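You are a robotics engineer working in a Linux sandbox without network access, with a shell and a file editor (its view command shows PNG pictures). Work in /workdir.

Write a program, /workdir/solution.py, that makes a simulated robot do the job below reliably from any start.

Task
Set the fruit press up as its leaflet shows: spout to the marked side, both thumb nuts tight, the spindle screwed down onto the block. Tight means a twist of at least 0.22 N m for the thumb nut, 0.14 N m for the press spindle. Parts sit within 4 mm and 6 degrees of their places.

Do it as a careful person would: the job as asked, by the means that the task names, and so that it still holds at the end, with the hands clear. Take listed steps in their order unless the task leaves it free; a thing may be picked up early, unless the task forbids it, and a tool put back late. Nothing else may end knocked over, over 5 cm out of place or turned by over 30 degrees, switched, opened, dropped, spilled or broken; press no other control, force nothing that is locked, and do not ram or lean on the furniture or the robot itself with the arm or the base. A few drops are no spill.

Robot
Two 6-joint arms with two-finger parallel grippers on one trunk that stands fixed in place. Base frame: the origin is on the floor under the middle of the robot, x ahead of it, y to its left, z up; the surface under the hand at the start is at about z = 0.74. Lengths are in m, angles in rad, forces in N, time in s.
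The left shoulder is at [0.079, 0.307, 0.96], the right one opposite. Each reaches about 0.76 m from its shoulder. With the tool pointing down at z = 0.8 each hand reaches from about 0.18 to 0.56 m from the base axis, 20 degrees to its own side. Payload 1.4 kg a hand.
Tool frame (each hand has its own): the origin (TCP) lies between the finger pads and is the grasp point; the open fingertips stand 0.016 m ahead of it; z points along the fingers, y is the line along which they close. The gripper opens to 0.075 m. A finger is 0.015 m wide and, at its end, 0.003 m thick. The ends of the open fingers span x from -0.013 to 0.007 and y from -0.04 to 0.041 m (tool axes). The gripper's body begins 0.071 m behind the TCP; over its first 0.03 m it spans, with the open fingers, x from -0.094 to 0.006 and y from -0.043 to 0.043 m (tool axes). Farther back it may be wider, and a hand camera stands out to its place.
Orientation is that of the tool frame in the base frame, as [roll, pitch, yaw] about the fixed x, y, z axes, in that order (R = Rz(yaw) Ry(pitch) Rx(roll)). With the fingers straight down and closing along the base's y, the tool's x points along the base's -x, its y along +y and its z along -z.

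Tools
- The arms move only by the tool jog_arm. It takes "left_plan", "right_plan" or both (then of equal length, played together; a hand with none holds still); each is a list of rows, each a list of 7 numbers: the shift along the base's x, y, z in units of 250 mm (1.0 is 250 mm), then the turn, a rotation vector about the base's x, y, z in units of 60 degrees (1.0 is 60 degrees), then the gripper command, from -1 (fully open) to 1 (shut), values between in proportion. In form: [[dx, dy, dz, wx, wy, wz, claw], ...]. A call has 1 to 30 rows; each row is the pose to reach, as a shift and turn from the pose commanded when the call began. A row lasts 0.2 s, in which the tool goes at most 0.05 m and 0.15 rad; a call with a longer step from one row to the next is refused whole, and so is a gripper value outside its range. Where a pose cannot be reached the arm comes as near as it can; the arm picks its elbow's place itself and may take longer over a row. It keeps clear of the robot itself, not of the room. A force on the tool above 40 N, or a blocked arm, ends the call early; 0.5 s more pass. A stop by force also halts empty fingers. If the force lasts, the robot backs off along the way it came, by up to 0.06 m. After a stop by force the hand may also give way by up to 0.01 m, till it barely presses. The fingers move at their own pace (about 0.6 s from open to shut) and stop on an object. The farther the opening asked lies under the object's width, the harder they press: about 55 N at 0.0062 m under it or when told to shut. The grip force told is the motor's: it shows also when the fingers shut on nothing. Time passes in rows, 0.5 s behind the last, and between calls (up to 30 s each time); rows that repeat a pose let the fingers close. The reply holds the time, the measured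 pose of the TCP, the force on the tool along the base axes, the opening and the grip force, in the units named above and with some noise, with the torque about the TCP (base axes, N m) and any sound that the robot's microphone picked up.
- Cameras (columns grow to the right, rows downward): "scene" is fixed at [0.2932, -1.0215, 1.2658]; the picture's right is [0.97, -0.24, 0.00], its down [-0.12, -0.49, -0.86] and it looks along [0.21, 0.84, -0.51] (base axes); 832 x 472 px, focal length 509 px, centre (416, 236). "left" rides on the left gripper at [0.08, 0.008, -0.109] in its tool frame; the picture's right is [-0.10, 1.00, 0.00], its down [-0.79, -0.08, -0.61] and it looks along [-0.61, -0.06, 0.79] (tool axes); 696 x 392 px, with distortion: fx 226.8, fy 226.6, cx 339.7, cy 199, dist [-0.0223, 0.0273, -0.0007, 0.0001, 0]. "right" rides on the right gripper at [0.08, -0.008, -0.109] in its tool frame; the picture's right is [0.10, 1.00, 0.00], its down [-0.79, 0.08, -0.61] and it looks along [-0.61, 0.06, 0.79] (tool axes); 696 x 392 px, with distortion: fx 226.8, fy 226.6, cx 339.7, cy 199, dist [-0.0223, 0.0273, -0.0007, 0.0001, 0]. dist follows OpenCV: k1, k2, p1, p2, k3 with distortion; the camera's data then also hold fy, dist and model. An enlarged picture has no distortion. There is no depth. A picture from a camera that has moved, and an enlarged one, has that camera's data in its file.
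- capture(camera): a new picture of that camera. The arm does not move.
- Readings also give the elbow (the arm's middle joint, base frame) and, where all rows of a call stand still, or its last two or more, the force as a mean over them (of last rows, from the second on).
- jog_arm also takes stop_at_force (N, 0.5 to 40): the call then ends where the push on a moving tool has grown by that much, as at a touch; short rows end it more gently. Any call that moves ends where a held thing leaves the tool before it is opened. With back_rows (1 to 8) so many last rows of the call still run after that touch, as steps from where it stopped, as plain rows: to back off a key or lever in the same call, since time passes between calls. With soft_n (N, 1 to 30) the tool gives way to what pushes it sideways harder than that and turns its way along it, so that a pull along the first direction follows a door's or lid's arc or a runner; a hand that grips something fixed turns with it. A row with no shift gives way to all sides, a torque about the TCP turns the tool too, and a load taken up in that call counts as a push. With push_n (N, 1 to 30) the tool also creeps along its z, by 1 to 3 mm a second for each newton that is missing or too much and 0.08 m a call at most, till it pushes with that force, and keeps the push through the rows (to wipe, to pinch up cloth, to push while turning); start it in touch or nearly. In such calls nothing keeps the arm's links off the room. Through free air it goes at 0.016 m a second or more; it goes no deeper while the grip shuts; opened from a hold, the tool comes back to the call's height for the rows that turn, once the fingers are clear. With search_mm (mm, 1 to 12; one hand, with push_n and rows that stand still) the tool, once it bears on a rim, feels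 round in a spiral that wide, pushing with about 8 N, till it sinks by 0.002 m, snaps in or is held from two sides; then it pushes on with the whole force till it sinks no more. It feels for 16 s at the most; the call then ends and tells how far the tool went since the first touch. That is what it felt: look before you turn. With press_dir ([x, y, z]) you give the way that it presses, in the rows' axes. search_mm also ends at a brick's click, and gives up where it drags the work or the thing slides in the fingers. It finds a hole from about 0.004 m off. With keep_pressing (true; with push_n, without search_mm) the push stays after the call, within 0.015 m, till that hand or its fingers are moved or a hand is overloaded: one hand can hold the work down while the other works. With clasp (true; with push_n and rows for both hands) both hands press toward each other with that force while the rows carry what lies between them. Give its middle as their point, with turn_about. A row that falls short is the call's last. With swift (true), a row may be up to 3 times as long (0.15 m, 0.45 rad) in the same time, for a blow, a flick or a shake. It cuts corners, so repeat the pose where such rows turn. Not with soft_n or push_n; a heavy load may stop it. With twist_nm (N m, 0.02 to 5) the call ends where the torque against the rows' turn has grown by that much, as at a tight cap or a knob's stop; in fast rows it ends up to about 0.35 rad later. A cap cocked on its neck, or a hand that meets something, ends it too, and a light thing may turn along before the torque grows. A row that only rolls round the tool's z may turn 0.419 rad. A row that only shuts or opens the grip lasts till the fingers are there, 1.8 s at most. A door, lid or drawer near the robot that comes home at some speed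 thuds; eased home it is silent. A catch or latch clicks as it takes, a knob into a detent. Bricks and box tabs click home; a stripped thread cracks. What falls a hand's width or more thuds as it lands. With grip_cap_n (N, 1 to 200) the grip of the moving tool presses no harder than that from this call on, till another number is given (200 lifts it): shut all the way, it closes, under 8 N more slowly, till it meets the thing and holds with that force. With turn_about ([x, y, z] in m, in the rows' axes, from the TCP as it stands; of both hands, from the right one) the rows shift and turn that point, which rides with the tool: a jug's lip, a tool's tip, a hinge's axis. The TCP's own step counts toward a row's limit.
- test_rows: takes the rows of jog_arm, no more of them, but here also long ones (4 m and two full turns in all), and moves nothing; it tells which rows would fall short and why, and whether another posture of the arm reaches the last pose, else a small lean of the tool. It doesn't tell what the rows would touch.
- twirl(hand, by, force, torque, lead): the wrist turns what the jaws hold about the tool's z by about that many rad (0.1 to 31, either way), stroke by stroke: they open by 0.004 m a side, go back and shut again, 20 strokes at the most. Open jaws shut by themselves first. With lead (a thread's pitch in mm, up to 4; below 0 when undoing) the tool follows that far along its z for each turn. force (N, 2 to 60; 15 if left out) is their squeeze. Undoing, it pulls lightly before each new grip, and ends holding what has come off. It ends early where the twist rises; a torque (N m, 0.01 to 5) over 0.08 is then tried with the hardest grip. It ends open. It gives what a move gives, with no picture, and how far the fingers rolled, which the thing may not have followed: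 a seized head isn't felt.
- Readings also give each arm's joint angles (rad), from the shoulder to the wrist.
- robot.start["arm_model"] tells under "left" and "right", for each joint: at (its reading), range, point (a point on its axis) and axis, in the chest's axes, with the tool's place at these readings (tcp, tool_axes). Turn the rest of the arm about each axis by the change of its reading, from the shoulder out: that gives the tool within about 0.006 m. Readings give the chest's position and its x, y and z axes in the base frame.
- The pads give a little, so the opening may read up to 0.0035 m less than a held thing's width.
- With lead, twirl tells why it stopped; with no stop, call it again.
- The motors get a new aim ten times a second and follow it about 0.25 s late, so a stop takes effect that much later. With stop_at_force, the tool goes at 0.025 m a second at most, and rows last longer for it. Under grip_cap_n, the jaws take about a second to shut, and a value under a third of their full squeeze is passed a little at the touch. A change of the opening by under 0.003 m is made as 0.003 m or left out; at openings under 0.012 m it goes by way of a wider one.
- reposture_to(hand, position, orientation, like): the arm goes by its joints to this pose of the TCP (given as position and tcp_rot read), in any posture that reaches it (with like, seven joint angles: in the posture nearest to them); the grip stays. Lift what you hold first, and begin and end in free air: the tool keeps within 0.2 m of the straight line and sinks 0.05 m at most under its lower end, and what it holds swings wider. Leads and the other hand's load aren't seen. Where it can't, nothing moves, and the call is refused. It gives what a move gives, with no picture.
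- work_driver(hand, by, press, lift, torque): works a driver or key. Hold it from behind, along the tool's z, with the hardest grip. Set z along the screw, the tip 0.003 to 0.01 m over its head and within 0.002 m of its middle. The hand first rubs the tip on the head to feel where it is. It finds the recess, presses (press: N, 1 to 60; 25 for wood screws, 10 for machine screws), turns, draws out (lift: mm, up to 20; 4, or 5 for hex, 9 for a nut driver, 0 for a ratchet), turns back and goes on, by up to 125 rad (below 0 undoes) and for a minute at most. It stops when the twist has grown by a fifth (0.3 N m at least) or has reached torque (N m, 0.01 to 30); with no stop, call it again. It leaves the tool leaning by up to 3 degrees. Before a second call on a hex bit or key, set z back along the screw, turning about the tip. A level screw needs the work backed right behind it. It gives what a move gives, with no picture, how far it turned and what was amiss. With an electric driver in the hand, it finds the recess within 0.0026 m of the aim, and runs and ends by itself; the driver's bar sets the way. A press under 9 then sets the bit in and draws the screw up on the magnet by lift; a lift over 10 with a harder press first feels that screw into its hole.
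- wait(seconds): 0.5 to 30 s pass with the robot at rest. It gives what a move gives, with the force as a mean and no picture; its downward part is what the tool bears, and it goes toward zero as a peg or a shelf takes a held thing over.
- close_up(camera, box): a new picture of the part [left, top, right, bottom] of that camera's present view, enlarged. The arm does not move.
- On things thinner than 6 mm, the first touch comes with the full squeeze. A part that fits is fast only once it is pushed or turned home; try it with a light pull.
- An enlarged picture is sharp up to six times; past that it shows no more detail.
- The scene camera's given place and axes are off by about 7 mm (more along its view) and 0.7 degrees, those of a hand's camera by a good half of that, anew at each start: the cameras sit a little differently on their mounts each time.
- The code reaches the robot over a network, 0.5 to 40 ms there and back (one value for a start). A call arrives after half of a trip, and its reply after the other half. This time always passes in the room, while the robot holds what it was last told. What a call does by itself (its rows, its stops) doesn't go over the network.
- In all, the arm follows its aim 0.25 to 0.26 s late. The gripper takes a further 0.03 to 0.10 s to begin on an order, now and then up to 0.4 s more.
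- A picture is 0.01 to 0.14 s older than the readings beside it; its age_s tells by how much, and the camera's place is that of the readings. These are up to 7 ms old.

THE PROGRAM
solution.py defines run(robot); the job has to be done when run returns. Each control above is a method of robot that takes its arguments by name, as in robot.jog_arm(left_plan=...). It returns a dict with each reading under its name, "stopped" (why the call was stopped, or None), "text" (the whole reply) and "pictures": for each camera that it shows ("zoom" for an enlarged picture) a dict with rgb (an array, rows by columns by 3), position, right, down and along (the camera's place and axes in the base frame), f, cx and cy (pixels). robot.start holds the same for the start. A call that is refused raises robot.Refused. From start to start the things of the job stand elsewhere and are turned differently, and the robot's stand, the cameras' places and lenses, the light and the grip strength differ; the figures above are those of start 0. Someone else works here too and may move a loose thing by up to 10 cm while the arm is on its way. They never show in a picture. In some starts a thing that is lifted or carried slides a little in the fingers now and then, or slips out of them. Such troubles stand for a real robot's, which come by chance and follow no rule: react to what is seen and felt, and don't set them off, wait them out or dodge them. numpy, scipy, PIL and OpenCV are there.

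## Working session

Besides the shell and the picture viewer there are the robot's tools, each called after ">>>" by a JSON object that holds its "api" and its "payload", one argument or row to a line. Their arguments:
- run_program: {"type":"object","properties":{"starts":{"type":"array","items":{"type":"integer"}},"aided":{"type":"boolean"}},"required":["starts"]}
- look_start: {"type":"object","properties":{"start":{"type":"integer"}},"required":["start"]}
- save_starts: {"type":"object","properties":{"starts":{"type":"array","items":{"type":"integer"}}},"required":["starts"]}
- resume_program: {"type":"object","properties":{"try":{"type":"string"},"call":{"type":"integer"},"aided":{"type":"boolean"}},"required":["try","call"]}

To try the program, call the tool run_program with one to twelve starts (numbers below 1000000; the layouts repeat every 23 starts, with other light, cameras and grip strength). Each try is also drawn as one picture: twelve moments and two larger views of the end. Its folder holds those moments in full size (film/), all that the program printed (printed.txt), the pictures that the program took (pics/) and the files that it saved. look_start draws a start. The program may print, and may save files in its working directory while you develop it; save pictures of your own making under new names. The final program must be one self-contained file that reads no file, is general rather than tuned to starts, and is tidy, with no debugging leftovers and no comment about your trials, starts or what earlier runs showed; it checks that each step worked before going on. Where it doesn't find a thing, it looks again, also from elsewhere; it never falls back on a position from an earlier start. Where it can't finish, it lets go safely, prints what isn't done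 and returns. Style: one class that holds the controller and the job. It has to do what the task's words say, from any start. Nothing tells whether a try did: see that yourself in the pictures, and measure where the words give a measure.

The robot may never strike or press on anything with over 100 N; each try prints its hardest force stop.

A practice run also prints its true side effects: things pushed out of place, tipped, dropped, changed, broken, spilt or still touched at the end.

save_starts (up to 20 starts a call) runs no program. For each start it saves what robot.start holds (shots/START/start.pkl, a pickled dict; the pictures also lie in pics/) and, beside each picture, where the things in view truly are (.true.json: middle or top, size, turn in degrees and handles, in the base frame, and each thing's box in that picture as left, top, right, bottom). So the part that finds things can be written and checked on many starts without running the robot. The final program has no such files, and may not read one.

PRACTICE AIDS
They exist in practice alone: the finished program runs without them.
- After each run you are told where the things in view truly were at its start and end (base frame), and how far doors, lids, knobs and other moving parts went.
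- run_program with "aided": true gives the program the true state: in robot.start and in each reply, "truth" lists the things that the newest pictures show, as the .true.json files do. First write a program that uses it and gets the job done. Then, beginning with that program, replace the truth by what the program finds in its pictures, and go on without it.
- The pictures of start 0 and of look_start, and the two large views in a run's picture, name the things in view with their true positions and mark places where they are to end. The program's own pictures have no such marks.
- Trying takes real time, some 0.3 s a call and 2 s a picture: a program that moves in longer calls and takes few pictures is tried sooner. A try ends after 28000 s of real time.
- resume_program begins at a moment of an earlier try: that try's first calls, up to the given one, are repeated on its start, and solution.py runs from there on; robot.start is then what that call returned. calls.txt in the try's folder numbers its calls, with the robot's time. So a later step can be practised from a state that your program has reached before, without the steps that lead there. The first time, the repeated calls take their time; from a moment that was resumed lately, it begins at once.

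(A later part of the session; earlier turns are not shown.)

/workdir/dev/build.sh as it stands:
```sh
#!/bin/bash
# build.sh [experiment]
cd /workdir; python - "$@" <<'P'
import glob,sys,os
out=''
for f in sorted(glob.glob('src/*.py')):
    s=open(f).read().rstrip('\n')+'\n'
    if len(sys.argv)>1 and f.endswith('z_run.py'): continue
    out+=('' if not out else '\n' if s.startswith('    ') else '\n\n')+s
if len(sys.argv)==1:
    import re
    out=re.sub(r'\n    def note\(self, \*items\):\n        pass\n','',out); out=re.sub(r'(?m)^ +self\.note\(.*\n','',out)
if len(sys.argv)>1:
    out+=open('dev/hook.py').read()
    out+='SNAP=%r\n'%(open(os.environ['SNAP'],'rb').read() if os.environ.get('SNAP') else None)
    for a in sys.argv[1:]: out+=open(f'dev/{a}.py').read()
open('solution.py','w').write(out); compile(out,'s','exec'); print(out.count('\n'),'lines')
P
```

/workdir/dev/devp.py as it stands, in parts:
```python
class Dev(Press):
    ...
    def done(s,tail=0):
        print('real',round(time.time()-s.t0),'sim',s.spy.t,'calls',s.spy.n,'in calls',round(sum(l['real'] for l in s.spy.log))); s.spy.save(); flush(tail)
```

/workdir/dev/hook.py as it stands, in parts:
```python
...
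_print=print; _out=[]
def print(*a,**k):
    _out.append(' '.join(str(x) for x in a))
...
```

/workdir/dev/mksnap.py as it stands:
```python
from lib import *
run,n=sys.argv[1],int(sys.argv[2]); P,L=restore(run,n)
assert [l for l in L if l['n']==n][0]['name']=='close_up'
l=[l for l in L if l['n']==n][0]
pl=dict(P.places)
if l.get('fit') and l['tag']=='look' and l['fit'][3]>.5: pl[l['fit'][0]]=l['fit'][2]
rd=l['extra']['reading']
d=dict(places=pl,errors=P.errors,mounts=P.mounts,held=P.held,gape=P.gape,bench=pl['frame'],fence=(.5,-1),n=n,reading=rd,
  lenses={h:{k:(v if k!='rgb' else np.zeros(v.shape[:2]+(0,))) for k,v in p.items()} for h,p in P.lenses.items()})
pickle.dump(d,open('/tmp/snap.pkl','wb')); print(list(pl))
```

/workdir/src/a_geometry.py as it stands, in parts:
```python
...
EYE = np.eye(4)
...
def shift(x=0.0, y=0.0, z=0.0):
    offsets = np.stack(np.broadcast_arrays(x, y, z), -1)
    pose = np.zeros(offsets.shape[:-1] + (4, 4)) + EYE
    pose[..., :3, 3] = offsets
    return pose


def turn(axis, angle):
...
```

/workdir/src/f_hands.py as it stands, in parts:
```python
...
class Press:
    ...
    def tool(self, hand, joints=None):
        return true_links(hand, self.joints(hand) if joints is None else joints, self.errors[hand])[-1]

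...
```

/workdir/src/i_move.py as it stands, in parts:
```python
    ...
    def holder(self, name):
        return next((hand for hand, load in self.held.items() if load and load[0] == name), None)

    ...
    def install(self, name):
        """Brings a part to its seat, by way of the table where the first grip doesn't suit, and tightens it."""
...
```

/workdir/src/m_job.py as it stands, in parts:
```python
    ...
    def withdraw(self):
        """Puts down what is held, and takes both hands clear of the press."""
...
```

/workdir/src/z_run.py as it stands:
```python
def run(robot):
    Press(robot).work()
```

```bash
cd /workdir; cat src/m_job.py src/k_screw.py; ls runs | tail -30; grep -n "" runs/047_start1028/dev.txt | sed -n 1,140p | cut -c1-190
```

```text
    # The job.

    def insist(self, step, *arguments):
        """Runs a step, and again if something cuts it short."""
        for _ in range(3):
            try:
                return step(*arguments)
            except InterruptedError as mishap:
                print(f"Trying again: {mishap}")
        raise RuntimeError("the arms can't move freely")

    def withdraw(self):
        """Puts down what is held, and takes both hands clear of the press."""
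        for hand in SIDE:
            for step in (self.set_aside, self.let_go, self.park):
                try:
                    if self.held[hand] or step == self.park:
                        step(hand)
                except InterruptedError as mishap:
                    print(f"While withdrawing: {mishap}")

    def survey(self):
        """Finds the frame and then all other things, from scratch."""
        self.places, self.lost, self.sights, self.letterings = {}, {}, [], []
        self.fence = (0.25, STUD_TOP)
        self.insist(self.find_frame)
        self.insist(self.find, *list(LOOKS)[1:])
        self.fence = (0.5 if "leaflet" in self.places else 0.22, -1)

    def work(self):
        waiting = list(PARTS)
        try:
            self.survey()
            drawing = self.choose_draw()
            if drawing:
                self.draw(*drawing)
                self.survey()
            for name in PARTS:
                self.insist(self.review, waiting + ["rest"])
                self.install(name)
                waiting.remove(name)
                self.worker = None
            print("The press is set up.")
        except (RuntimeError, ValueError) as trouble:
            print(f"Giving up: {trouble}. Not done: {', '.join(waiting)}.")
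        self.withdraw()
    # Screwing.

    def sweep(self, name):
        """The hand, tilt and range of headings for strokes about a part's upright axis."""
        thread, step = THREADS[name], np.radians(5)
        headings = np.arange(-36, 36) * step
        points = apply(self.seat_of(name), [(0, 0, thread["grip"]), (0, 0, thread["grip"] - thread["travel"])])
        tools = np.array([turning_grip(name, point, headings[:, None], TILTS) for point in points])
        options = []
        for hand in SIDE:
            joints = self.joints_for(hand, np.array([*tools, tools[0] @ shift(z=-0.03)]))
            free = slack(joints).min(0)
            costs = np.where(free > 0.03, 0.15 / (abs(free) + 0.05) + 0.5 * (1 - np.cos(TILTS)), np.inf)
            index = np.nonzero(np.isfinite(costs))
            if len(index[0]):
                bodies = self.arm(hand, joints[(slice(None), *index)], thread["gape"])
                room = clearance(bodies, self.things(name)).min(0)
                costs[index] += np.where(room > 0, 0.003 / (abs(room) + 0.001), np.inf)
            for span in thread["spans"]:
                worst = np.max([np.roll(costs, -count, 0) for count in range(span + 1)], 0)
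                last, tilt = np.unravel_index(np.argmin(worst), worst.shape)
                options.append((worst[last, tilt] + 25 / span, hand, TILTS[tilt], headings[last], span * step))
        if np.isinf(min(options)[0]):
            raise RuntimeError(f"no hand can turn the {name}")
        self.note("sweep", name, min(options))
        return min(options)[1:]

    def twist(self, hand, point):
        """The torque that resists a clockwise turn about the upright axis through a point."""
        lever = self.tool(hand)[:3, 3] - point
        return self.reading[hand + "_moment"][2] + np.cross(lever, self.reading[hand + "_contact_force"])[2]

    def swing(self, hand, name, point, tilt, heading, sink=0.0, **options):
        """Turns the tool about the upright axis through a point to a heading, sinking on the way."""
        share = np.linspace(0, 1, 13)
        start = heading + wrap(heading_of(self.tool(hand)) - heading)
        arc = shift(z=-sink * share) @ turning_grip(name, point, start + share * (heading - start), tilt)
        arc = nudge(arc, (1 - share[:, None]) ** 3 * gap(arc[0], self.tool(hand)))
        return self.play(hand, self.paced(hand, self.joints_for(hand, arc), 0.85 if options else 1.0), **options)

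    def grip_point(self, hand, name, wholly=False):
        """Looks at a part on its thread, and tells where on the thread's axis to pinch it."""
        found = self.look(hand, name, 0.006, wholly=wholly)
        foot = apply(self.places[name], (0, 0, 0.02))[0] - [0, 0, 0.02]
        self.places[name] = shift(*foot) @ turn("z", yaw_of(self.places[name]))
        if not (found and self.seated(name)):
            raise InterruptedError(f"the {name} is not on its thread")
        return foot + [0, 0, THREADS[name]["grip"]]

    def cinch(self, hand, point, thread, friction):
        """Turns a gripped part on in small steps. It is tight once it stands the twist or forces the jaws apart."""
        spin, narrowest = shift(*point) @ turn("z", -thread["step"]) @ shift(*-point), FULL_GAPE
        for _ in range(thread["steps"]):
            if self.play(hand, np.tile(self.joints_for(hand, spin @ self.tool(hand)), (3, 1)), twist_nm=2):
                break
            width = self.reading[hand + "_grip_width"]
            narrowest = min(narrowest, width)
            self.note("cinch", self.twist(hand, point), heading_of(self.tool(hand)), width)
            if self.twist(hand, point) > friction + thread["twist"] or width > narrowest + 0.0012:
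                return True
        return False

    def screw(self, name):
        """Turns a part down its thread, stroke by stroke, and cinches it once it resists."""
        thread = THREADS[name]
        hand, tilt, last, span = self.sweep(name)
        self.park(OTHER[hand])
        self.worker, self.gape[hand] = hand, thread["gape"]
        point = apply(self.places[name], (0, 0, thread["grip"]))[0]
        short = turning_grip(name, point, last + span / 2, tilt) @ shift(z=-0.03)
        if not self.travel(hand, self.joints_for(hand, short)):
            raise InterruptedError(f"no way to the {name}")
        self.glide(hand, turning_grip(name, self.grip_point(hand, name, True), last + span / 2, tilt), 0.3)
        point = self.grip_point(hand, name, True)
        frictions, resists = [], False
        for _ in range(int(2 * PI * (thread["travel"] / thread["pitch"] + 2) / (span - 0.3))):
            first, end = last + span, last
            if name == "spindle":
                first, end = first - (first - yaw_of(self.places[name])) % (PI / 2), last + 0.13
            self.swing(hand, name, point, tilt, first)
            point = (point + self.grip_point(hand, name)) / 2
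            if name == "spindle":
                first += wrap(yaw_of(self.places[name]) - first, PI / 2)
            self.settle(hand, turning_grip(name, point, first, tilt), 0.002)
            if self.jaws(hand, 0, grip_cap_n=200 if resists else 28) < 0.015:
                raise InterruptedError(f"the fingers missed the {name}")
            self.aims[hand] = self.read_pose(hand)
            friction = np.clip(np.median(frictions or [0.15]), 0.08, 0.3)
            tight = resists and self.cinch(hand, point, thread, friction)
            if resists:
                resists = False
            else:
                sink = thread["pitch"] * (first - end) / (2 * PI) + 0.002
                resists = self.swing(hand, name, point, tilt, end, sink, twist_nm=thread["twist"])
                frictions += [] if resists else [self.twist(hand, point)]
            angle = wrap(first - heading_of(self.tool(hand)))
            self.note("stroke", hand, name, angle, resists, self.twist(hand, point), point[2] - thread["grip"] - TABLE_Z)
            self.jaws(hand, thread["gape"])
            sink = thread["pitch"] * angle / (2 * PI)
            point[2] -= sink
            self.places[name] = self.places[name] @ shift(z=-sink) @ turn("z", -angle)
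            if tight:
                left = self.grip_point(hand, name)[2] - thread["grip"] - self.seat_of(name)[2, 3] + thread["travel"]
                self.note("tight", name, left, friction)
                self.glide(hand, self.tool(hand) @ shift(z=-RUN_UP), 0.3)
                if left > 0.004:
                    raise InterruptedError(f"the {name} binds before it is down")
                return
        raise InterruptedError(f"the {name} doesn't get tight")
044_start1018
044_start1019
044_start1021
044_start1024
044_start20
044_start21
044_start22
045_start1015
045_start1020
045_start1022
045_start1023
045_start1025
045_start1026
045_start1027
045_start1028
045_start1029
045_start1030
045_start1031
046_start1028
046_start1051
046_start1074
046_start1097
047_start1028
047_start1051
047_start1074
047_start1097
048_start1028
049_start1028
050_start1028
051_start1028
1:[6 6s] scan left frame 0.83 1.0 [0.4922 0.0048 0.735 ] 
2:[11 14s] scan right frame 0.82 1.0 [0.5038 0.0112 0.7706] 
3:[14 23s] sight left 0.7405 [-0.6, -0.9, 3.5, -0.1, 0.1, 0.2]
4:[16 26s] sight left 0.7772 [0.5, -0.1, -1.1, 0.0, 0.0, -0.1]
5:[18 31s] sight left 0.813 [1.9, 2.2, 0.9, -0.3, 0.2, 0.0]
6:[20 34s] sight left 0.7624 [1.4, -3.5, 0.7, -0.1, 0.2, 0.3]
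7:[22 40s] sight left 0.7672 [-1.7, -0.2, 0.8, -0.1, 0.2, 0.1]
8:[25 47s] sight right 0.7417 [-0.2, 0.7, 1.1, 0.2, -0.0, -0.3]
9:[27 51s] sight right 0.7828 [0.1, 6.2, -1.4, 0.6, -0.0, 0.2]
10:[29 56s] sight right 0.8024 [4.2, -0.5, 0.7, 0.3, -0.0, -0.1]
11:[31 58s] sight right 0.7785 [1.6, -0.8, 1.2, 0.2, 0.2, -0.0]
12:[33 63s] sight right 0.8226 [-0.6, 0.0, 0.8, -0.0, 0.0, -0.2]
13:[34 67s] letters [0.9  0.85 0.71]
14:[37 69s] scan left leaflet 0.48 1.0 [ 0.9722 -0.8619  0.7408] 
15:[38 69s] scan left leaflet 0.64 0.81 [0.7288 0.0733 0.7363] 
16:[39 69s] scan left basket 0.23 0.54 [ 0.3111 -0.2592  0.7396] 
17:[40 69s] scan left basket 0.81 1.0 [ 0.4943 -0.1971  0.7386] 
18:[41 69s] scan left pan 0.74 1.0 [0.4395 0.2078 0.74  ] 
19:[42 69s] scan left beam 0.41 0.99 [0.423  0.0121 0.7553] 
20:[43 69s] scan left beam 0.91 0.7 [ 0.6412 -0.3575  0.738 ] 
21:[44 69s] scan left plate 0.74 0.41 [0.2808 0.3773 0.7408] 
22:[45 69s] scan left plate 0.32 0.8 [ 0.3671 -0.3545  0.7413] 
23:[46 69s] scan left plate 0.23 0.62 [ 0.7219 -0.126   0.7412] 
24:[47 69s] scan left block 0.45 0.53 [ 0.3641 -0.3817  0.7423] 
25:[48 69s] scan left block 0.88 1.0 [0.5111 0.4367 0.7398] 
26:[49 69s] scan left rest 0.23 0.35 [0.2592 0.3599 0.7398] 
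27:[50 69s] scan left rest 0.37 0.51 [ 0.6161 -0.0562  0.7414] 
28:[51 69s] scan left rest 0.21 0.74 [ 0.6441 -0.1901  0.7418] 
29:[52 69s] scan left nut 1 0.45 0.76 [ 0.3739 -0.3875  0.7431] 
30:[53 69s] scan left nut 1 0.36 1.0 [ 0.3884 -0.3369  0.7418] 
31:[54 69s] scan left nut 1 0.3 0.63 [ 0.5789 -0.1404  0.7409] 
32:[55 69s] scan left nut 2 0.43 0.77 [ 0.3738 -0.3871  0.7432] 
33:[56 69s] scan left nut 2 0.34 1.0 [ 0.3896 -0.3392  0.7401] 
34:[57 69s] scan left nut 2 0.33 0.63 [ 0.5798 -0.1416  0.7401] 
35:[58 69s] scan left spindle 0.36 1.0 [ 0.4434 -0.3468  0.7427] 
36:[59 69s] scan left spindle 0.55 0.13 [ 0.2895 -0.3916  0.7439] 
37:[60 69s] scan left spindle 0.19 1.0 [0.6296 0.6839 0.7434] 
38:[63 78s] scan right plate 0.21 1.0 [ 0.3599 -0.3212  0.7386] 
39:[64 78s] scan right plate 0.22 1.0 [ 0.3765 -0.2698  0.7407] 
40:[65 78s] scan right plate 0.12 0.95 [ 0.6244 -0.2969  0.7407] 
41:[66 78s] scan right rest 0.79 1.0 [ 0.3447 -0.3282  0.7397] 
42:[67 78s] scan right nut 1 0.78 1.0 [ 0.362  -0.2759  0.7806] 
43:[68 78s] scan right nut 2 0.82 1.0 [ 0.3451 -0.3235  0.7826] 
44:[69 78s] scan right spindle 0.21 1.0 [0.7869 0.6834 0.742 ] 
45:[70 78s] scan right spindle 0.21 1.0 [ 0.5964 -0.7687  0.7478] 
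46:[71 78s] scan right spindle 0.35 1.0 [ 0.4522 -0.7619  0.7427] 
47:[74 83s] scan left plate 0.06 0.45 [ 0.6284 -0.3816  0.7383] 
48:[75 83s] scan left plate 0.1 0.33 [ 0.4598 -0.2096  0.7399] 
49:[76 83s] scan left plate 0.19 0.65 [ 0.7084 -0.1159  0.7411] 
50:[77 83s] scan left spindle 0.21 1.0 [0.6959 0.6859 0.7435] 
51:[78 83s] scan left spindle 0.52 0.39 [0.5434 0.7622 0.7436] vs true [-59.4, 988.4, -0.2, -2.3, 3.6, -131.5]
52:[79 83s] scan left spindle 0.37 1.0 [ 0.532  -0.75    0.7417] 
53:[82 86s] scan right plate 0.76 1.0 [0.2796 0.3777 0.7395] vs true [-0.7, 0.7, -0.5, 0.2, -0.1, -7.7]
54:[83 86s] scan right spindle 0.28 1.0 [ 0.6884 -0.6686  0.7441] 
55:[84 86s] scan right spindle 0.28 1.0 [0.5489 0.6822 0.7424] 
56:[85 86s] scan right spindle 0.47 0.65 [ 0.465  -0.7485  0.7443] 
57:[88 90s] scan left spindle 0.22 1.0 [0.8034 0.6033 0.743 ] 
58:[89 90s] scan left spindle 0.68 1.0 [ 0.6024 -0.2259  0.7415] vs true [0.8, 0.3, -2.3, -0.2, 1.9, -1.7]
59:[92 96s] look right basket 0.74 [0.3, 0.1, 0.5, 0.0, 0.1, 0.0] vs true [1.9, -0.8, -0.9, 0.1, -0.2, -27.9]
60:[95 101s] look left pan 0.75 [1.0, -2.0, -0.4, -0.2, 0.1, -0.1] vs true [1.3, -1.3, -0.4, -0.1, 0.0, -0.4]
61:[97 105s] look left pan 0.78 [-0.3, 0.3, 1.0, 0.4, -0.0, 0.3] vs true [1.0, -1.0, 0.6, 0.3, 0.0, -0.0]
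62:[100 112s] look right beam 0.85 [0.8, 2.2, -0.1, -0.2, 0.1, -0.0] vs true [2.5, 1.1, -2.1, 0.2, -0.3, -179.5]
63:[103 118s] look left plate 0.71 [2.9, -0.2, 1.5, 0.1, -0.1, -0.0] vs true [2.2, 0.5, 1.0, 0.2, -0.2, -7.8]
64:[105 120s] look left block 0.88 [0.9, -0.3, 0.5, 0.1, 0.0, 0.1] vs true [2.7, 0.7, 0.3, 0.3, 0.4, -163.7]
65:[108 125s] look right rest 0.87 [2.1, -0.8, 0.3, -0.1, -0.1, 0.2] vs true [1.3, 0.1, -0.0, -0.2, -0.2, 0.3]
66:[110 127s] look right nut 1 0.78 [1.3, 0.1, 1.5, -0.1, -0.0, -0.1] vs true [0.7, 1.3, 0.1, 0.2, -0.4, -44.7]
67:[112 128s] look right nut 2 0.8 [3.4, 0.3, -0.9, -0.0, -0.2, 0.3] vs true [1.9, 1.8, -0.3, 0.0, -0.6, -44.6]
68:[114 131s] look right spindle 0.67 [0.4, 1.5, 1.5, -0.3, 0.0, 1.3] vs true [1.2, 1.8, -0.8, -0.6, 1.9, -0.4]
69:[117 137s] review left pan 0.7283
70:[118 137s] review left basket 0.7713
71:[119 137s] review left block 0.8725
72:[120 137s] review left beam 0.9055
73:[121 137s] review left nut 1 0.6765
74:[122 137s] review left nut 2 0.6725
75:[123 137s] review left spindle 0.706
76:[125 139s] review right rest 0.9101
77:[128 143s] review right plate 0.7434
78:INSTALL pan
79:[128 143s] plan pan left cost 2.22 final tilt 40 heading -44 at [ 0.0456 -0.0456  0.0145]
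80:[131 150s] look left pan 0.75 [-0.2, 2.8, -1.9, -0.3, 0.2, -0.1] vs true [0.8, 1.9, -1.3, 0.0, 0.2, -0.1]
81:[133 152s] look left pan 0.72 [-0.6, -1.7, -0.2, 0.1, 0.1, -0.2] vs true [0.2, 0.1, -1.6, 0.1, 0.3, -0.3]
82:[134 153s] lead left False 0.0006
83:[135 154s] lead left False 0.0006
84:[136 155s] lead left False 0.0011
85:[137 156s] lead left False 0.0022
86:[139 157s] took left pan 0.0021
87:[140 159s] lead left True 0.0153
88:[141 160s] lead left True 0.0187
89:[143 161s] hold left pan 0.73 [-3.4, 2.5, -1.2, -0.7, 0.9, 3.5] 
90:[143 161s] plan pan left cost 1.4 final tilt 40 heading -49 at 
91:[145 166s] lead left True 0.0056
92:[146 167s] lead left True 0.0074
93:[148 170s] lead left True 0.0038
94:[152 175s] hold left pan 0.77 [0.1, -0.4, -0.0, -1.3, -1.6, 0.6] 
95:[153 175s] bearing left frame 0.87 [0.8, 1.4, -0.3, -0.0, -0.0, 0.2] 
96:[154 175s] gauge left pan 0.76 [-0.7, -1.4, 0.3, 0.0, 0.0, -0.2] vs true [0.6, -0.5, -0.7, -1.1, -1.6, -0.1]
97:[156 178s] bearing right frame 0.76 [-1.1, 1.4, 0.9, 0.1, -0.1, 0.1] 
98:[157 178s] gauge right pan 0.86 [-0.6, -0.7, 1.2, -0.0, -0.0, 0.7] vs true [0.7, 0.2, 0.2, -1.2, -1.7, 0.8]
99:[157 178s] miss pan [3.5, 2.1, -12.0, 1.3, 1.7, -1.3] F [-1.4, 1.1, -1.2] vs true [0.5, -0.4, 0.0, -1.3, -1.7, 0.3]
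100:[157 178s] lead left True 0.0122
101:[158 180s] lead left True 0.0118
102:[159 180s] lead left True 0.0127
103:[160 181s] lead left True 0.0139
104:[162 182s] bearing left frame 0.83 [-0.1, 0.3, 0.2, -0.1, -0.0, 0.1] 
105:[163 182s] gauge left pan 0.76 [1.1, 0.9, -1.1, 0.2, 0.1, -0.3] vs true [0.0, 0.7, -0.7, 0.3, 0.2, -0.2]
106:[164 182s] bearing right frame 0.78 [-0.9, 1.2, 1.1, 0.1, -0.1, 0.1] 
107:[165 182s] gauge right pan 0.85 [0.4, 0.7, 0.4, -0.0, 0.2, 0.6] vs true [-0.6, 0.4, 0.9, 0.1, 0.3, 0.7]
108:[167 186s] bearing right frame 0.72 [0.4, 0.6, -0.6, 0.1, 0.2, 0.1] 
109:[168 186s] gauge right pan 0.87 [0.5, 0.8, 0.4, -0.1, -0.3, 0.1] vs true [-0.5, 0.5, 0.9, -0.0, -0.1, 0.2]
110:[168 186s] miss pan [-0.6, -0.8, -0.3, -0.1, -0.0, -0.2] F [-0.1, -0.3, -1.4] vs true [-0.4, 0.8, 0.3, 0.1, 0.0, 0.2]
111:[169 188s] miss pan [1.1, -1.3, -13.5, -0.3, -0.1, -0.1] F [0.0, -0.4, -1.5] vs true [-0.1, 0.3, 0.5, 0.3, 0.1, 0.1]
112:[170 189s] miss pan [0.2, -0.7, -7.3, 0.0, -0.1, -0.2] F [-0.5, 0.2, -0.2] vs true [-0.2, -0.3, 0.3, -0.0, 0.1, 0.2]
113:[171 190s] miss pan [-0.7, -0.2, -6.5, -0.0, 0.2, 0.2] F [-1.3, 1.2, -1.4] vs true [-0.3, 0.2, 0.5, 0.0, -0.2, -0.2]
114:[172 192s] miss pan [-0.4, 0.5, 0.2, 0.1, 0.1, 0.2] F [-0.5, 0.3, -1.0] vs true [-0.6, -0.5, -0.2, -0.1, -0.1, -0.2]
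115:[173 192s] bearing left frame 0.8 [-0.9, -0.3, 0.1, -0.1, -0.0, 0.1] 
116:[174 192s] gauge left pan 0.76 [1.3, 0.5, -1.0, 0.2, 0.2, -0.4] vs true [0.7, 0.0, -1.2, 0.2, 0.2, -0.5]
117:[175 192s] bearing right frame 0.74 [0.4, 1.5, -0.2, 0.1, 0.1, 0.1] 
118:[176 192s] gauge right pan 0.87 [0.6, -0.6, 0.5, 0.1, -0.1, 0.2] vs true [-0.0, -1.1, 0.4, 0.0, -0.2, 0.0]
119:[178 196s] bearing right frame 0.8 [-0.4, -0.7, 0.8, -0.1, -0.1, -0.2] 
120:[179 196s] gauge right pan 0.85 [0.2, 0.3, 1.1, 0.2, 0.1, 0.5] vs true [-0.4, -0.2, 1.0, 0.1, 0.0, 0.4]
121:[179 196s] miss pan [-1.1, -0.2, 1.3, -0.0, 0.1, 0.1] F [-0.5, 0.3, -0.5] vs true [0.1, 0.2, -0.3, 0.0, -0.1, -0.1]
122:[179 196s] lead left True 0.0018
123:[180 197s] lead left True 0.0033
124:[181 198s] lead left True 0.0048
125:[182 199s] lead left True 0.0062
126:[183 200s] lead left True 0.0069
127:[184 200s] lead left True 0.0078
128:[185 201s] miss pan [1.3, -0.3, 0.3, -0.1, -0.2, -0.0] F [0.2, -0.4, -3.2] vs true [-0.3, -0.7, -0.3, 0.1, 0.2, 0.0]
129:[189 205s] bearing left frame 0.75 [0.2, 1.5, -0.3, -0.0, 0.1, 0.2] 
130:[190 205s] gauge left pan 0.82 [0.5, 0.2, 0.3, 0.0, -0.2, -0.1] vs true [-0.2, -0.1, -0.9, 0.1, 0.2, -0.1]
131:[191 205s] bearing right frame 0.78 [-0.2, -0.8, 0.7, -0.1, -0.1, -0.2] 
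132:[192 205s] gauge right pan 0.86 [0.4, 0.3, 1.3, -0.1, -0.2, 0.5] vs true [-0.3, -0.1, 0.1, 0.0, 0.2, 0.5]
133:[194 210s] bearing right frame 0.8 [1.1, 1.1, -0.5, -0.0, 0.1, 0.1] 
134:[195 210s] gauge right pan 0.87 [0.2, -0.2, 1.2, 0.1, -0.2, 0.2] vs true [-0.5, -0.5, -0.0, 0.2, 0.2, 0.3]
135:[195 210s] seated pan ([-1.5, 0.9, -0.3, 0.1, 0.2, 0.2], 'vs true [-0.5, -0.1, -0.3, 0.1, 0.2, 0.2]', 'z', 0.0257)
136:[199 221s] review left basket 0.7706
137:[200 221s] review left block 0.8757
138:[201 221s] review left beam 0.9124
139:[202 221s] review left nut 1 0.6751
140:[203 221s] review left nut 2 0.6595
```

```bash
cd /workdir; sed -n '141,230p' runs/047_start1028/dev.txt | cut -c1-170; cat dev/rlog.py; grep -n "" runs/047_start1097/dev.txt | grep -n -A60 "INSTALL beam" | cut -c1-190 | head -80
```

```text
[204 221s] review left spindle 0.6977
[206 223s] review right rest 0.9115
[209 227s] review right plate 0.7387
INSTALL basket
[209 227s] plan basket right cost 0.96 final tilt 40 heading 67 at [-0.     -0.0476  0.076 ]
[212 236s] look right basket 0.74 [-0.1, -1.2, 0.3, 0.2, 0.3, 0.1] vs true [1.8, -2.0, -0.6, 0.1, 0.1, -27.8]
[214 238s] look right basket 0.72 [-0.5, 1.9, -0.3, 0.0, 0.2, 0.1] vs true [1.4, -0.1, -1.0, 0.1, 0.2, -27.8]
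[215 239s] lead right False 0.0019
[216 240s] lead right False 0.0035
[217 241s] lead right False 0.0052
[218 241s] lead right False 0.0048
[219 242s] lead right False 0.0041
[221 244s] took right basket 0.0078
[222 246s] lead right True 0.0235
[223 247s] lead right True 0.0272
[225 248s] hold right basket 0.72 [-0.0, -4.8, 1.2, 0.4, -1.1, -3.1] 
[225 248s] plan basket right cost 0.59 final tilt 39 heading 59 at 
  [227] stopped: stopped in row 6 (right hand): the held thing left the tool; the commanded pose is now the measured one
Trying again: stopped in row 6 (right hand): the held thing left the tool; the commanded pose is now the measured one
[233 263s] scan right basket 0.47 1.0 [ 0.3967 -0.1006  0.7439] 
[237 270s] scan left basket 0.36 0.91 [ 0.4302 -0.1592  0.7271] 
[238 270s] scan left basket 0.36 0.94 [ 0.3892 -0.1194  0.7402] 
[241 274s] scan left basket 0.35 0.94 [ 0.3981 -0.117   0.7421] 
[244 276s] scan right basket 0.43 1.0 [ 0.3904 -0.1089  0.7356] 
[247 278s] scan left basket 0.36 0.93 [ 0.4015 -0.1281  0.7356] 
[252 282s] scan left basket 0.48 0.4 [ 0.3888 -0.1492  0.7388] 
[255 284s] scan right basket 0.52 0.5 [ 0.3866 -0.1163  0.7413] vs true [-5.2, -9.2, -13.2, 0.1, -0.1, -0.2]
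[260 289s] scan right basket 0.27 1.0 [ 0.1407 -0.7211  0.7393] 
[261 289s] scan right basket 0.47 1.0 [ 0.3973 -0.0988  0.7453] 
[264 292s] scan left basket 0.32 0.92 [ 0.4047 -0.1303  0.7346] 
[267 295s] scan right basket 0.41 0.75 [ 0.3917 -0.106   0.7475] 
[270 297s] scan left basket 0.37 0.87 [ 0.3976 -0.1223  0.7346] 
[289 336s] scan right basket 0.16 0.64 [0.181  0.2932 0.7457] 
[305 373s] scan right basket 0.13 0.91 [0.5343 0.1826 0.7511] 
[306 373s] scan right basket 0.13 1.0 [0.7556 0.368  0.7311] 
[307 373s] scan right basket 0.19 1.0 [0.3165 0.6129 0.7603] 
[314 389s] scan right basket 0.16 0.9 [0.6296 0.1954 0.7452] 
[318 396s] scan left basket 0.25 1.0 [ 0.6987 -0.5742  0.7321] 
[319 396s] scan left basket 0.29 1.0 [ 0.4871 -0.2959  0.7523] 
[320 396s] scan left basket 0.33 1.0 [ 0.63   -0.7456  0.7445] 
[327 410s] scan left basket 0.2 1.0 [ 0.7649 -0.5524  0.7342] 
[328 410s] scan left basket 0.57 0.33 [ 0.6328 -0.7401  0.743 ] vs true [241.8, -632.7, -11.5, 0.3, 0.2, -30.4]
[332 417s] scan right basket 0.3 0.45 [ 0.4196 -0.1494  0.7401] 
[336 425s] scan left basket 0.17 1.0 [ 0.8041 -0.5533  0.7339] 
[337 425s] scan left basket 0.41 1.0 [ 0.7137 -0.7413  0.7403] 
[343 437s] scan right basket 0.38 0.74 [ 0.4012 -0.1173  0.7392] 
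[344 437s] scan right basket 0.34 1.0 [ 0.6185 -0.798   0.7456] 
[345 437s] scan right basket 0.26 1.0 [ 0.6879 -0.6425  0.7342] 
[349 444s] scan left basket 0.15 0.87 [ 0.4343 -0.4679  0.7384] 
[350 444s] scan left basket 0.11 1.0 [ 0.3261 -0.2748  0.7578] 
[357 458s] scan left basket 0.46 0.44 [ 0.4137 -0.1282  0.7318] 
[370 488s] scan left basket 0.34 0.76 [ 0.4417 -0.1247  0.7392] 
[371 488s] scan left basket 0.26 1.0 [ 0.491  -0.1968  0.7391] 
[378 502s] scan left basket 0.15 1.0 [ 0.6529 -0.237   0.7411] 
[385 517s] scan right basket 0.3 1.0 [ 0.1599 -0.6516  0.7364] 
[398 546s] scan left basket 0.32 0.94 [ 0.3989 -0.1286  0.7368] 
[401 548s] scan right basket 0.39 1.0 [ 0.3891 -0.1069  0.7354] 
[404 550s] scan left basket 0.34 0.94 [ 0.3923 -0.1215  0.7371] 
[407 553s] scan right basket 0.43 1.0 [ 0.3917 -0.1079  0.7305] 
[410 555s] scan left basket 0.48 0.34 [ 0.388  -0.1458  0.7389] 
[417 562s] scan right basket 0.29 1.0 [ 0.1398 -0.7167  0.7415] 
[418 562s] scan right basket 0.48 1.0 [ 0.3979 -0.0993  0.739 ] 
[421 565s] scan left basket 0.33 0.93 [ 0.4028 -0.1296  0.7381] 
[424 568s] scan right basket 0.43 0.73 [ 0.4008 -0.1028  0.7349] 
[427 570s] scan left basket 0.29 0.88 [ 0.401  -0.1248  0.7378] 
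[430 572s] scan right basket 0.46 1.0 [ 0.3985 -0.1048  0.745 ] 
Giving up: the basket is not to be found. Not done: basket, plate, block, beam, nut 1, nut 2, spindle.
real 664 sim 585.0 calls 436 in calls 597
import pickle,glob,json,cv2,numpy as np,os
def load(run):
    run=f'/workdir/runs/{run}'
    log=pickle.load(open(run+'/log.pkl','rb'))
    files=sorted(glob.glob(run+'/pics/*.png'),key=lambda f:int(os.path.basename(f).split('_')[0]))
    k=sum(len(l['r']['pictures']) for l in log); files=files[len(files)-k:]
    i=0; last=None
    for l in log:
        if 'left_position' in l['r']: last=l['r']
        l['read']=last
        for c,p in l['r']['pictures'].items():
            p['file']=files[i]; i+=1; l['pic']=p
    return log
340:340:INSTALL beam
341-341:[447 506s] plan beam right cost 5.88 final tilt 10 heading -4 at [ 0.06  -0.     0.012]
342-342:[450 513s] look right beam 0.87 [-0.7, -2.2, 1.5, 0.0, 0.1, -0.0] vs true [0.9, -1.3, -0.8, -0.0, -0.2, -179.6]
343-343:[452 515s] look right beam 0.86 [0.2, -0.4, 0.2, 0.0, -0.1, -0.0] vs true [1.1, -1.7, -0.7, 0.1, -0.2, -179.6]
344-344:[453 516s] lead right False 0.0014
345-345:[454 517s] lead right False 0.0034
346-346:[455 518s] lead right False 0.0066
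347-347:[457 520s] took right beam 0.0357
348-348:[458 522s] lead right True 0.0157
349-349:[459 523s] lead right True 0.0204
350-350:[460 524s] lead right True 0.0242
351-351:[462 525s] hold right beam 0.83 [0.7, 1.1, 0.8, 0.1, -0.4, 0.3] 
352-352:[462 525s] plan beam right cost 4.04 stage [0.2964 0.0823] tilt 10 heading -263 at 
353-353:[463 539s] lead right True 0.0154
354-354:[465 543s] lead right True 0.005
355-355:[467 547s] lead right True 0.009
356-356:[469 548s] hold right beam 0.83 [0.0, -0.2, -0.4, -0.3, -0.0, 0.1] 
357-357:[475 556s] look right beam 0.88 [2.5, 2.5, 1.8, 0.2, 0.1, -0.5] vs true [1.6, -1.2, 1.8, 0.1, -0.4, 180.0]
358-358:[475 556s] plan beam right cost 1.94 final tilt 50 heading -263 at [-0.     0.     0.012]
359-359:[477 561s] look right beam 0.85 [-0.0, -0.8, -2.8, 0.2, 0.0, 0.0] vs true [1.6, -2.0, -1.1, 0.1, -0.6, 180.0]
360-360:[479 562s] look right beam 0.79 [-2.0, 1.2, -0.4, 0.1, 0.1, 0.3] vs true [-0.4, -0.8, -1.5, -0.2, 0.8, -179.8]
361-361:[481 565s] took right beam 0.036
362-362:[482 567s] lead right True 0.0271
363-363:[483 569s] lead right True 0.0316
364-364:[485 570s] hold right beam 0.7 [0.3, 0.1, 0.1, 0.8, 0.1, 0.2] 
365-365:[485 570s] plan beam right cost 0.93 final tilt 49 heading 90 at 
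366-366:[486 573s] lead right True 0.0083
367-367:[489 577s] hold right beam 0.82 [0.2, 0.1, 0.4, 0.2, 0.2, -0.1] 
368-368:[490 577s] bearing right frame 0.0 [0.0, 0.0, 0.0, 0.0, 0.0, 0.0] 
369-369:[491 577s] gauge right beam 0.84 [0.2, 0.2, 0.1, 0.1, 0.1, -0.1] vs true [3.3, -2.2, 0.3, -0.2, -0.5, 179.7]
370-370:[493 580s] bearing left frame 0.77 [0.1, -0.5, -1.2, 0.1, -0.1, -0.0] 
371-371:[494 580s] gauge left beam 0.86 [0.0, 1.8, -0.6, -1.2, -1.2, -0.9] vs true [3.1, -0.6, -0.5, -2.3, 1.4, 178.9]
372-372:[494 580s] miss beam [-0.0, 0.2, -12.4, 0.3, 0.6, 0.3] F [-2.5, 0.4, -4.9] vs true [3.0, -1.2, -0.6, -0.9, 0.5, 179.7]
373-373:[494 580s] lead right True 0.0125
374-374:[495 582s] lead right True 0.0146
375-375:[497 582s] bearing right frame 0.0 [0.0, 0.0, 0.0, 0.0, 0.0, 0.0] 
376-376:[498 582s] gauge right beam 0.85 [-0.0, -1.3, 1.0, 0.6, 0.2, 0.1] vs true [3.1, -2.6, 0.8, 0.3, -1.0, 179.9]
377-377:[499 582s] bearing left frame 0.82 [-0.1, -0.4, -1.2, 0.1, -0.0, -0.0] 
378-378:[500 582s] gauge left beam 0.81 [-0.4, 0.6, 0.5, -0.5, -1.2, -0.5] vs true [2.8, -0.6, 0.3, -2.0, 0.8, 179.3]
379-379:[502 586s] bearing left frame 0.78 [-1.6, 1.4, -0.6, 0.1, 0.3, 0.1] 
380-380:[503 586s] gauge left beam 0.82 [-2.6, 0.3, 0.4, -0.3, 1.2, 0.2] vs true [0.5, -1.0, 0.3, -1.9, -0.5, -179.9]
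381-381:[503 586s] miss beam [2.2, -0.6, -0.7, 0.0, -0.1, -0.1] F [1.8, -0.3, -2.9] vs true [0.8, -0.4, 0.7, -0.2, -0.0, -179.9]
382-382:[503 586s] lead right True 0.0023
383-383:[504 587s] lead right True 0.0043
384-384:[505 588s] lead right True 0.0037
385-385:[506 588s] lead right True 0.0033
386-386:[507 589s] lead right True 0.0039
387-387:[509 590s] bearing right frame 0.0 [0.0, 0.0, 0.0, 0.0, 0.0, 0.0] 
388-388:[510 590s] gauge right beam 0.82 [1.7, -2.1, -0.3, 0.6, 0.6, 0.4] vs true [2.2, -2.6, 0.5, -1.1, 1.1, -179.5]
389-389:[511 590s] bearing left frame 0.8 [-1.0, 0.5, -0.6, 0.1, 0.2, 0.1] 
390-390:[512 590s] gauge left beam 0.83 [-0.2, 0.2, -0.6, -0.4, 0.2, 0.0] vs true [0.4, -0.3, 0.2, -0.5, -0.4, -179.9]
391-391:[514 595s] bearing left frame 0.82 [-0.5, -1.0, -0.1, -0.1, -0.2, 0.2] 
392-392:[515 595s] gauge left beam 0.89 [1.3, 0.2, -0.8, 0.0, -0.6, -0.2] vs true [1.8, 0.6, -0.0, -0.8, -0.2, 179.8]
393-393:[515 595s] miss beam [-0.7, -0.4, 1.8, -0.3, -0.3, -0.2] F [0.2, 0.7, -3.5] vs true [0.7, 0.4, 0.2, -0.4, 0.4, -179.8]
394-394:[516 596s] miss beam [1.2, 1.2, -33.9, 0.3, -0.5, -0.3] F [2.7, 1.4, -2.7] vs true [-0.2, -0.2, 0.9, -0.8, -0.5, -179.7]
395-395:[517 598s] miss beam [-0.1, 0.6, -31.7, 0.0, -0.1, -0.3] F [2.1, 0.8, -2.8] vs true [0.1, 0.4, 1.7, -0.1, -0.0, -179.7]
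396-396:[518 599s] miss beam [0.7, -0.2, -30.0, -0.0, 0.1, -0.0] F [1.7, 1.1, -3.2] vs true [-0.7, 1.2, 0.0, 0.2, -0.0, -179.0]
397-397:[519 600s] miss beam [0.1, 0.2, -24.6, -0.0, 0.3, 0.1] F [2.4, 0.6, -2.9] vs true [-0.1, 0.8, 0.6, 0.5, 0.0, -179.1]
398-398:[520 601s] miss beam [0.1, 0.4, -17.3, -0.2, 0.5, 0.1] F [3.0, 0.4, -3.6] vs true [-0.1, 0.6, 0.3, 0.7, 0.3, -179.1]
399-399:[521 603s] miss beam [-0.2, 0.7, -10.0, 0.0, 0.0, 0.2] F [-0.3, 1.6, -3.0] vs true [0.2, 0.3, 0.0, 0.1, -0.0, -179.2]
400-400:[522 604s] miss beam [0.1, 0.2, -0.6, 0.0, 0.2, 0.1] F [1.0, 0.3, -2.8] vs true [-0.1, 0.8, -0.4, 0.2, -0.0, -179.1]
```

```bash
cd /workdir/dev; python mksnap.py 047_start1028 233; cat > e20.py <<'E'
def run(robot):
    p=Dev(robot)
    try:
        p.lost['basket']=shift(0.42,-0.13,0.80)
        p.install('basket'); print('DONE')
    except Exception: print(traceback.format_exc())
    finally:
        for l in _out:
            if any(k in l for k in('scan','look','caught','plan','Trying','text','stopped','Trace','DONE','took','seated','hold')): _print(l[:150] if l[:5]!='Trace' else l[-400:])
        p.withdraw(); p.done(1)
E
cd ..; SNAP=/tmp/snap.pkl dev/build.sh devp e20; sed -n 228,238p runs/047_start1028/calls.txt | cut -c1-150
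```

```text
['frame', 'leaflet', 'beam', 'block', 'rest', 'nut 1', 'nut 2', 'plate', 'spindle', 'pan']
2142 lines
228 255.3 s jog_arm
229 257.2 s jog_arm
230 260.6 s jog_arm
231 263.3 s jog_arm
232 263.4 s close_up
233 263.5 s close_up
234 266.1 s jog_arm
235 269.9 s jog_arm
236 269.9 s close_up
237 270.1 s close_up
238 270.2 s close_up
```

>>> {"api": "resume_program", "payload": {
  "try": "047_start1028",
  "call": 233,
  "aided": true
}}

```text
start 1028: the program ran to its end; ended at 360 s after 76 calls; force stops 0; side effects: none; picture: runs/052_start1028/film.png
truly, at the start (base frame, m): juice pan middle [0.425, 0.205, 0.751], turned -89.0 degrees; slatted press basket middle [0.495, -0.198, 0.782], turned -85.0 degrees; pressing plate middle [0.282, 0.375, 0.754], turned -29.0 degrees; packing block middle [0.511, 0.434, 0.756], turned 114.0 degrees; cross beam middle [0.642, -0.358, 0.751], turned -4.0 degrees; thumb nut middle [0.365, -0.279, 0.793], turned -108.0 degrees; thumb nut middle [0.349, -0.327, 0.793], turned -108.0 degrees; press spindle middle [0.604, -0.18, 0.748], turned -180.0 degrees; spindle rest middle [0.348, -0.331, 0.761], turned -108.0 degrees; press frame middle [0.495, 0.0, 0.833], turned -90.0 degrees
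truly, at the end (base frame, m): juice pan middle [0.478, 0.0, 0.777], turned -90.0 degrees; slatted press basket middle [0.495, 0.0, 0.812], turned -59.0 degrees; pressing plate middle [0.282, 0.375, 0.754], turned -29.0 degrees; packing block middle [0.511, 0.434, 0.756], turned 114.0 degrees; cross beam middle [0.642, -0.358, 0.751], turned -4.0 degrees; thumb nut middle [0.365, -0.279, 0.793], turned -108.0 degrees; thumb nut middle [0.349, -0.327, 0.793], turned -108.0 degrees; press spindle middle [0.604, -0.18, 0.748], turned -180.0 degrees; spindle rest middle [0.348, -0.331, 0.761], turned -108.0 degrees
[237 269s] scan right basket 0.39 1.0 [ 0.4156 -0.0793  0.7431] 
[241 277s] scan left basket 0.58 0.83 [ 0.4018 -0.1014  0.7549] vs true [10.1, 5.7, 0.4, 9.3, -15.1, -3.6]
[244 284s] look right basket 0.72 [1.4, 2.0, 1.9, 0.4, -0.4, 0.1] vs true [11.5, 7.7, 2.3, 9.8, -15.4, -3.6]
[244 284s] plan basket left cost 0.88 final tilt 41 heading -98 at [ 0.0123 -0.046   0.076 ]
[247 295s] look left basket 0.72 [-0.8, -0.5, -2.0, -0.0, -0.0, -0.0] vs true [10.6, 7.3, 0.4, 9.7, -15.4, -3.6]
[249 296s] look left basket 0.7 [0.4, 0.3, -0.1, 0.4, 0.0, 0.1] vs true [11.1, 7.6, 0.2, 10.1, -15.4, -3.5]
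[251 299s] took left basket 0.0094
[255 304s] hold left basket 0.76 [0.0, -0.5, -0.3, -3.4, 0.8, 1.3] 
[255 304s] plan basket left cost 0.57 final tilt 48 heading -51 at 
[262 316s] hold left basket 0.78 [-0.3, -0.2, 0.2, -0.3, -0.0, 0.2] 
[307 353s] seated basket ([0.6, -0.4, 0.3, 0.1, 0.1, 0.4], 'vs true [-0.2, 0.0, 0.3, 0.1, 0.1, -4.3]', 'z', 0.0303)
DONE
real 104 sim 360.5 calls 309 in calls 95
```

```bash
cd /workdir/dev; python mksnap.py 047_start1097 485; cat > e21.py <<'E'
BIAS=np.radians(2.2)
def run(robot):
    p=Dev(robot); g=p.gauge
    def gauge(name,guess,hands,doubt):
        if not p.holder(name): return g(name,guess,hands,doubt)
        r=g(name,guess@turn('z',-BIAS) if p.once else guess,hands,doubt); p.once=True
        return None if r is None else r@turn('z',BIAS)
    p.gauge=gauge; p.once=False
    try:
        h=p.holder('beam'); p.worker=h; p.pickup=(p.tool(h),EYE); p.gape[h]=0
        p.install('beam'); print('DONE')
    except Exception: print(traceback.format_exc())
    finally:
        for l in _out:
            if any(k in l for k in('miss','caught','plan','Trying','text','stopped','Trace','DONE','took','seated')): _print(l[:150] if l[:5]!='Trace' else l[-400:])
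        p.withdraw(); p.done(1)
E
cd ..; SNAP=/tmp/snap.pkl dev/build.sh devp e21
```

```text
['frame', 'leaflet', 'rest', 'nut 1', 'nut 2', 'spindle', 'pan', 'basket', 'plate', 'block']
2148 lines
```

>>> {"api": "resume_program", "payload": {
  "try": "047_start1097",
  "call": 485,
  "aided": true
}}

```text
start 1097: the program ran to its end; ended at 835 s after 301 calls; force stops 0; side effects: none; picture: runs/053_start1097/film.png
truly, at the start (base frame, m): juice pan middle [0.425, 0.205, 0.751], turned -89.0 degrees; slatted press basket middle [0.495, -0.198, 0.782], turned -85.0 degrees; pressing plate middle [0.282, 0.375, 0.754], turned -29.0 degrees; packing block middle [0.511, 0.434, 0.756], turned 114.0 degrees; cross beam middle [0.642, -0.358, 0.751], turned -4.0 degrees; thumb nut middle [0.365, -0.279, 0.793], turned -108.0 degrees; thumb nut middle [0.349, -0.327, 0.793], turned -108.0 degrees; press spindle middle [0.604, -0.18, 0.748], turned -180.0 degrees; spindle rest middle [0.348, -0.331, 0.761], turned -108.0 degrees; press frame middle [0.495, 0.0, 0.833], turned -90.0 degrees
truly, at the end (base frame, m): juice pan middle [0.479, 0.0, 0.777], turned -90.0 degrees; slatted press basket middle [0.494, 0.001, 0.812], turned -96.0 degrees; pressing plate middle [0.494, 0.002, 0.846], turned -146.0 degrees; packing block middle [0.494, 0.001, 0.86], turned 52.0 degrees; cross beam middle [0.495, 0.001, 0.907], turned 89.0 degrees; thumb nut middle [0.365, -0.279, 0.793], turned -108.0 degrees; thumb nut middle [0.349, -0.327, 0.793], turned -108.0 degrees; press spindle middle [0.604, -0.18, 0.748], turned -180.0 degrees; spindle rest middle [0.348, -0.331, 0.761], turned -108.0 degrees
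709 762s] miss beam [0.6, 0.2, -32.4, -0.2, 0.2, -0.1] F [-1.1, -0.3, -4.1] vs true [0.0, 0.1, 1.4, 0.3, 0.3, -176.9]
[710 763s] miss beam [-2.3, -2.2, -30.9, -0.7, 0.9, -0.1] F [1.6, 0.6, 0.1] vs true [-0.2, 0.5, -0.1, 1.3, 1.0, -176.9]
[710 763s] caught 0.0309 0.0154
Trying again: the beam doesn't go in
[716 769s] plan beam right cost 1.82 final tilt 53 heading 88 at 
[724 774s] miss beam [-0.9, -2.5, -10.7, 0.8, 0.6, -1.1] F [2.1, 0.2, -4.1] vs true [2.9, 0.5, -0.3, 0.9, -1.2, -177.9]
[736 782s] miss beam [1.3, 1.2, -0.9, -0.3, -0.1, -0.5] F [-2.8, -0.6, -4.4] vs true [0.7, -0.2, 0.9, -0.1, 0.5, -177.5]
[743 788s] miss beam [0.9, 1.2, -36.2, 0.1, -0.1, 0.1] F [-4.7, -1.5, -5.7] vs true [0.1, -0.2, 1.2, -0.2, -0.2, -178.1]
[744 789s] miss beam [-0.7, -0.2, -35.7, -0.1, 0.4, 0.1] F [2.0, 0.5, -2.7] vs true [0.7, 1.2, 0.7, 0.7, 0.2, -178.1]
[745 791s] miss beam [-0.7, 0.5, -31.9, -0.3, 0.6, -0.1] F [4.2, 0.9, -1.8] vs true [0.7, -0.5, 0.9, 0.9, 0.4, -177.9]
[746 792s] miss beam [-0.4, -2.0, -31.2, -0.5, 0.8, -0.1] F [5.0, 0.9, -0.1] vs true [-0.6, 2.0, 0.2, 1.2, 0.7, -177.9]
[746 792s] caught 0.0312 0.0175
[757 802s] miss beam [-1.7, -4.2, -11.5, 0.3, -0.3, 1.4] F [-2.9, -0.9, -4.4] vs true [-0.3, -0.8, -0.5, -0.5, -0.4, -178.3]
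[767 810s] miss beam [-0.1, -0.5, -0.0, 0.1, 0.0, -0.2] F [-0.8, -0.5, -4.2] vs true [0.1, -0.5, 0.0, 0.1, -0.2, -177.6]
[768 811s] miss beam [-1.1, -0.8, -37.8, -0.2, 0.3, -0.2] F [1.8, 0.5, -3.5] vs true [0.1, -0.2, -0.2, 0.4, 0.2, -177.6]
[769 812s] miss beam [0.5, 0.2, -30.6, -0.1, 0.1, -0.0] F [1.2, 0.9, -2.8] vs true [0.5, -0.2, -0.4, 0.1, 0.2, -177.8]
[770 814s] miss beam [0.5, 0.1, -30.5, -0.1, 0.1, -0.1] F [0.1, 0.2, -3.7] vs true [0.5, -0.1, -0.5, 0.1, 0.2, -177.7]
[771 815s] miss beam [-0.4, -0.6, -28.9, -0.5, 0.3, -0.2] F [0.2, -0.3, -3.1] vs true [0.4, -0.4, -0.1, 0.5, 0.7, -177.6]
[772 816s] miss beam [0.1, -1.3, -14.3, -0.4, 0.4, -0.2] F [2.8, 0.0, -1.1] vs true [-0.1, 1.3, -0.7, 0.6, 0.5, -177.6]
[773 818s] miss beam [-0.4, 0.3, -11.1, -0.4, 0.4, -0.2] F [-1.1, -0.1, -3.9] vs true [0.4, -0.3, -0.9, 0.6, 0.5, -177.7]
[774 819s] miss beam [0.3, -0.2, 0.1, 0.2, -0.2, -0.2] F [2.0, 1.1, -2.8] vs true [-0.3, 1.2, -0.1, -0.3, -0.3, -177.6]
[774 819s] miss beam [0.3, -0.2, 0.1, 0.2, -0.2, -1.4] F [2.0, 1.1, -2.8] vs true [-0.3, 1.2, -0.1, -0.3, -0.3, -177.6]
[784 827s] seated beam ([0.4, -0.3, -0.2, 0.7, -0.1, -0.5], 'vs true [0.4, -1.3, -0.2, 0.1, 1.0, -179.5]', 'z', 0.1558)
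DONE
real 514 sim 834.9 calls 786 in calls 498
```

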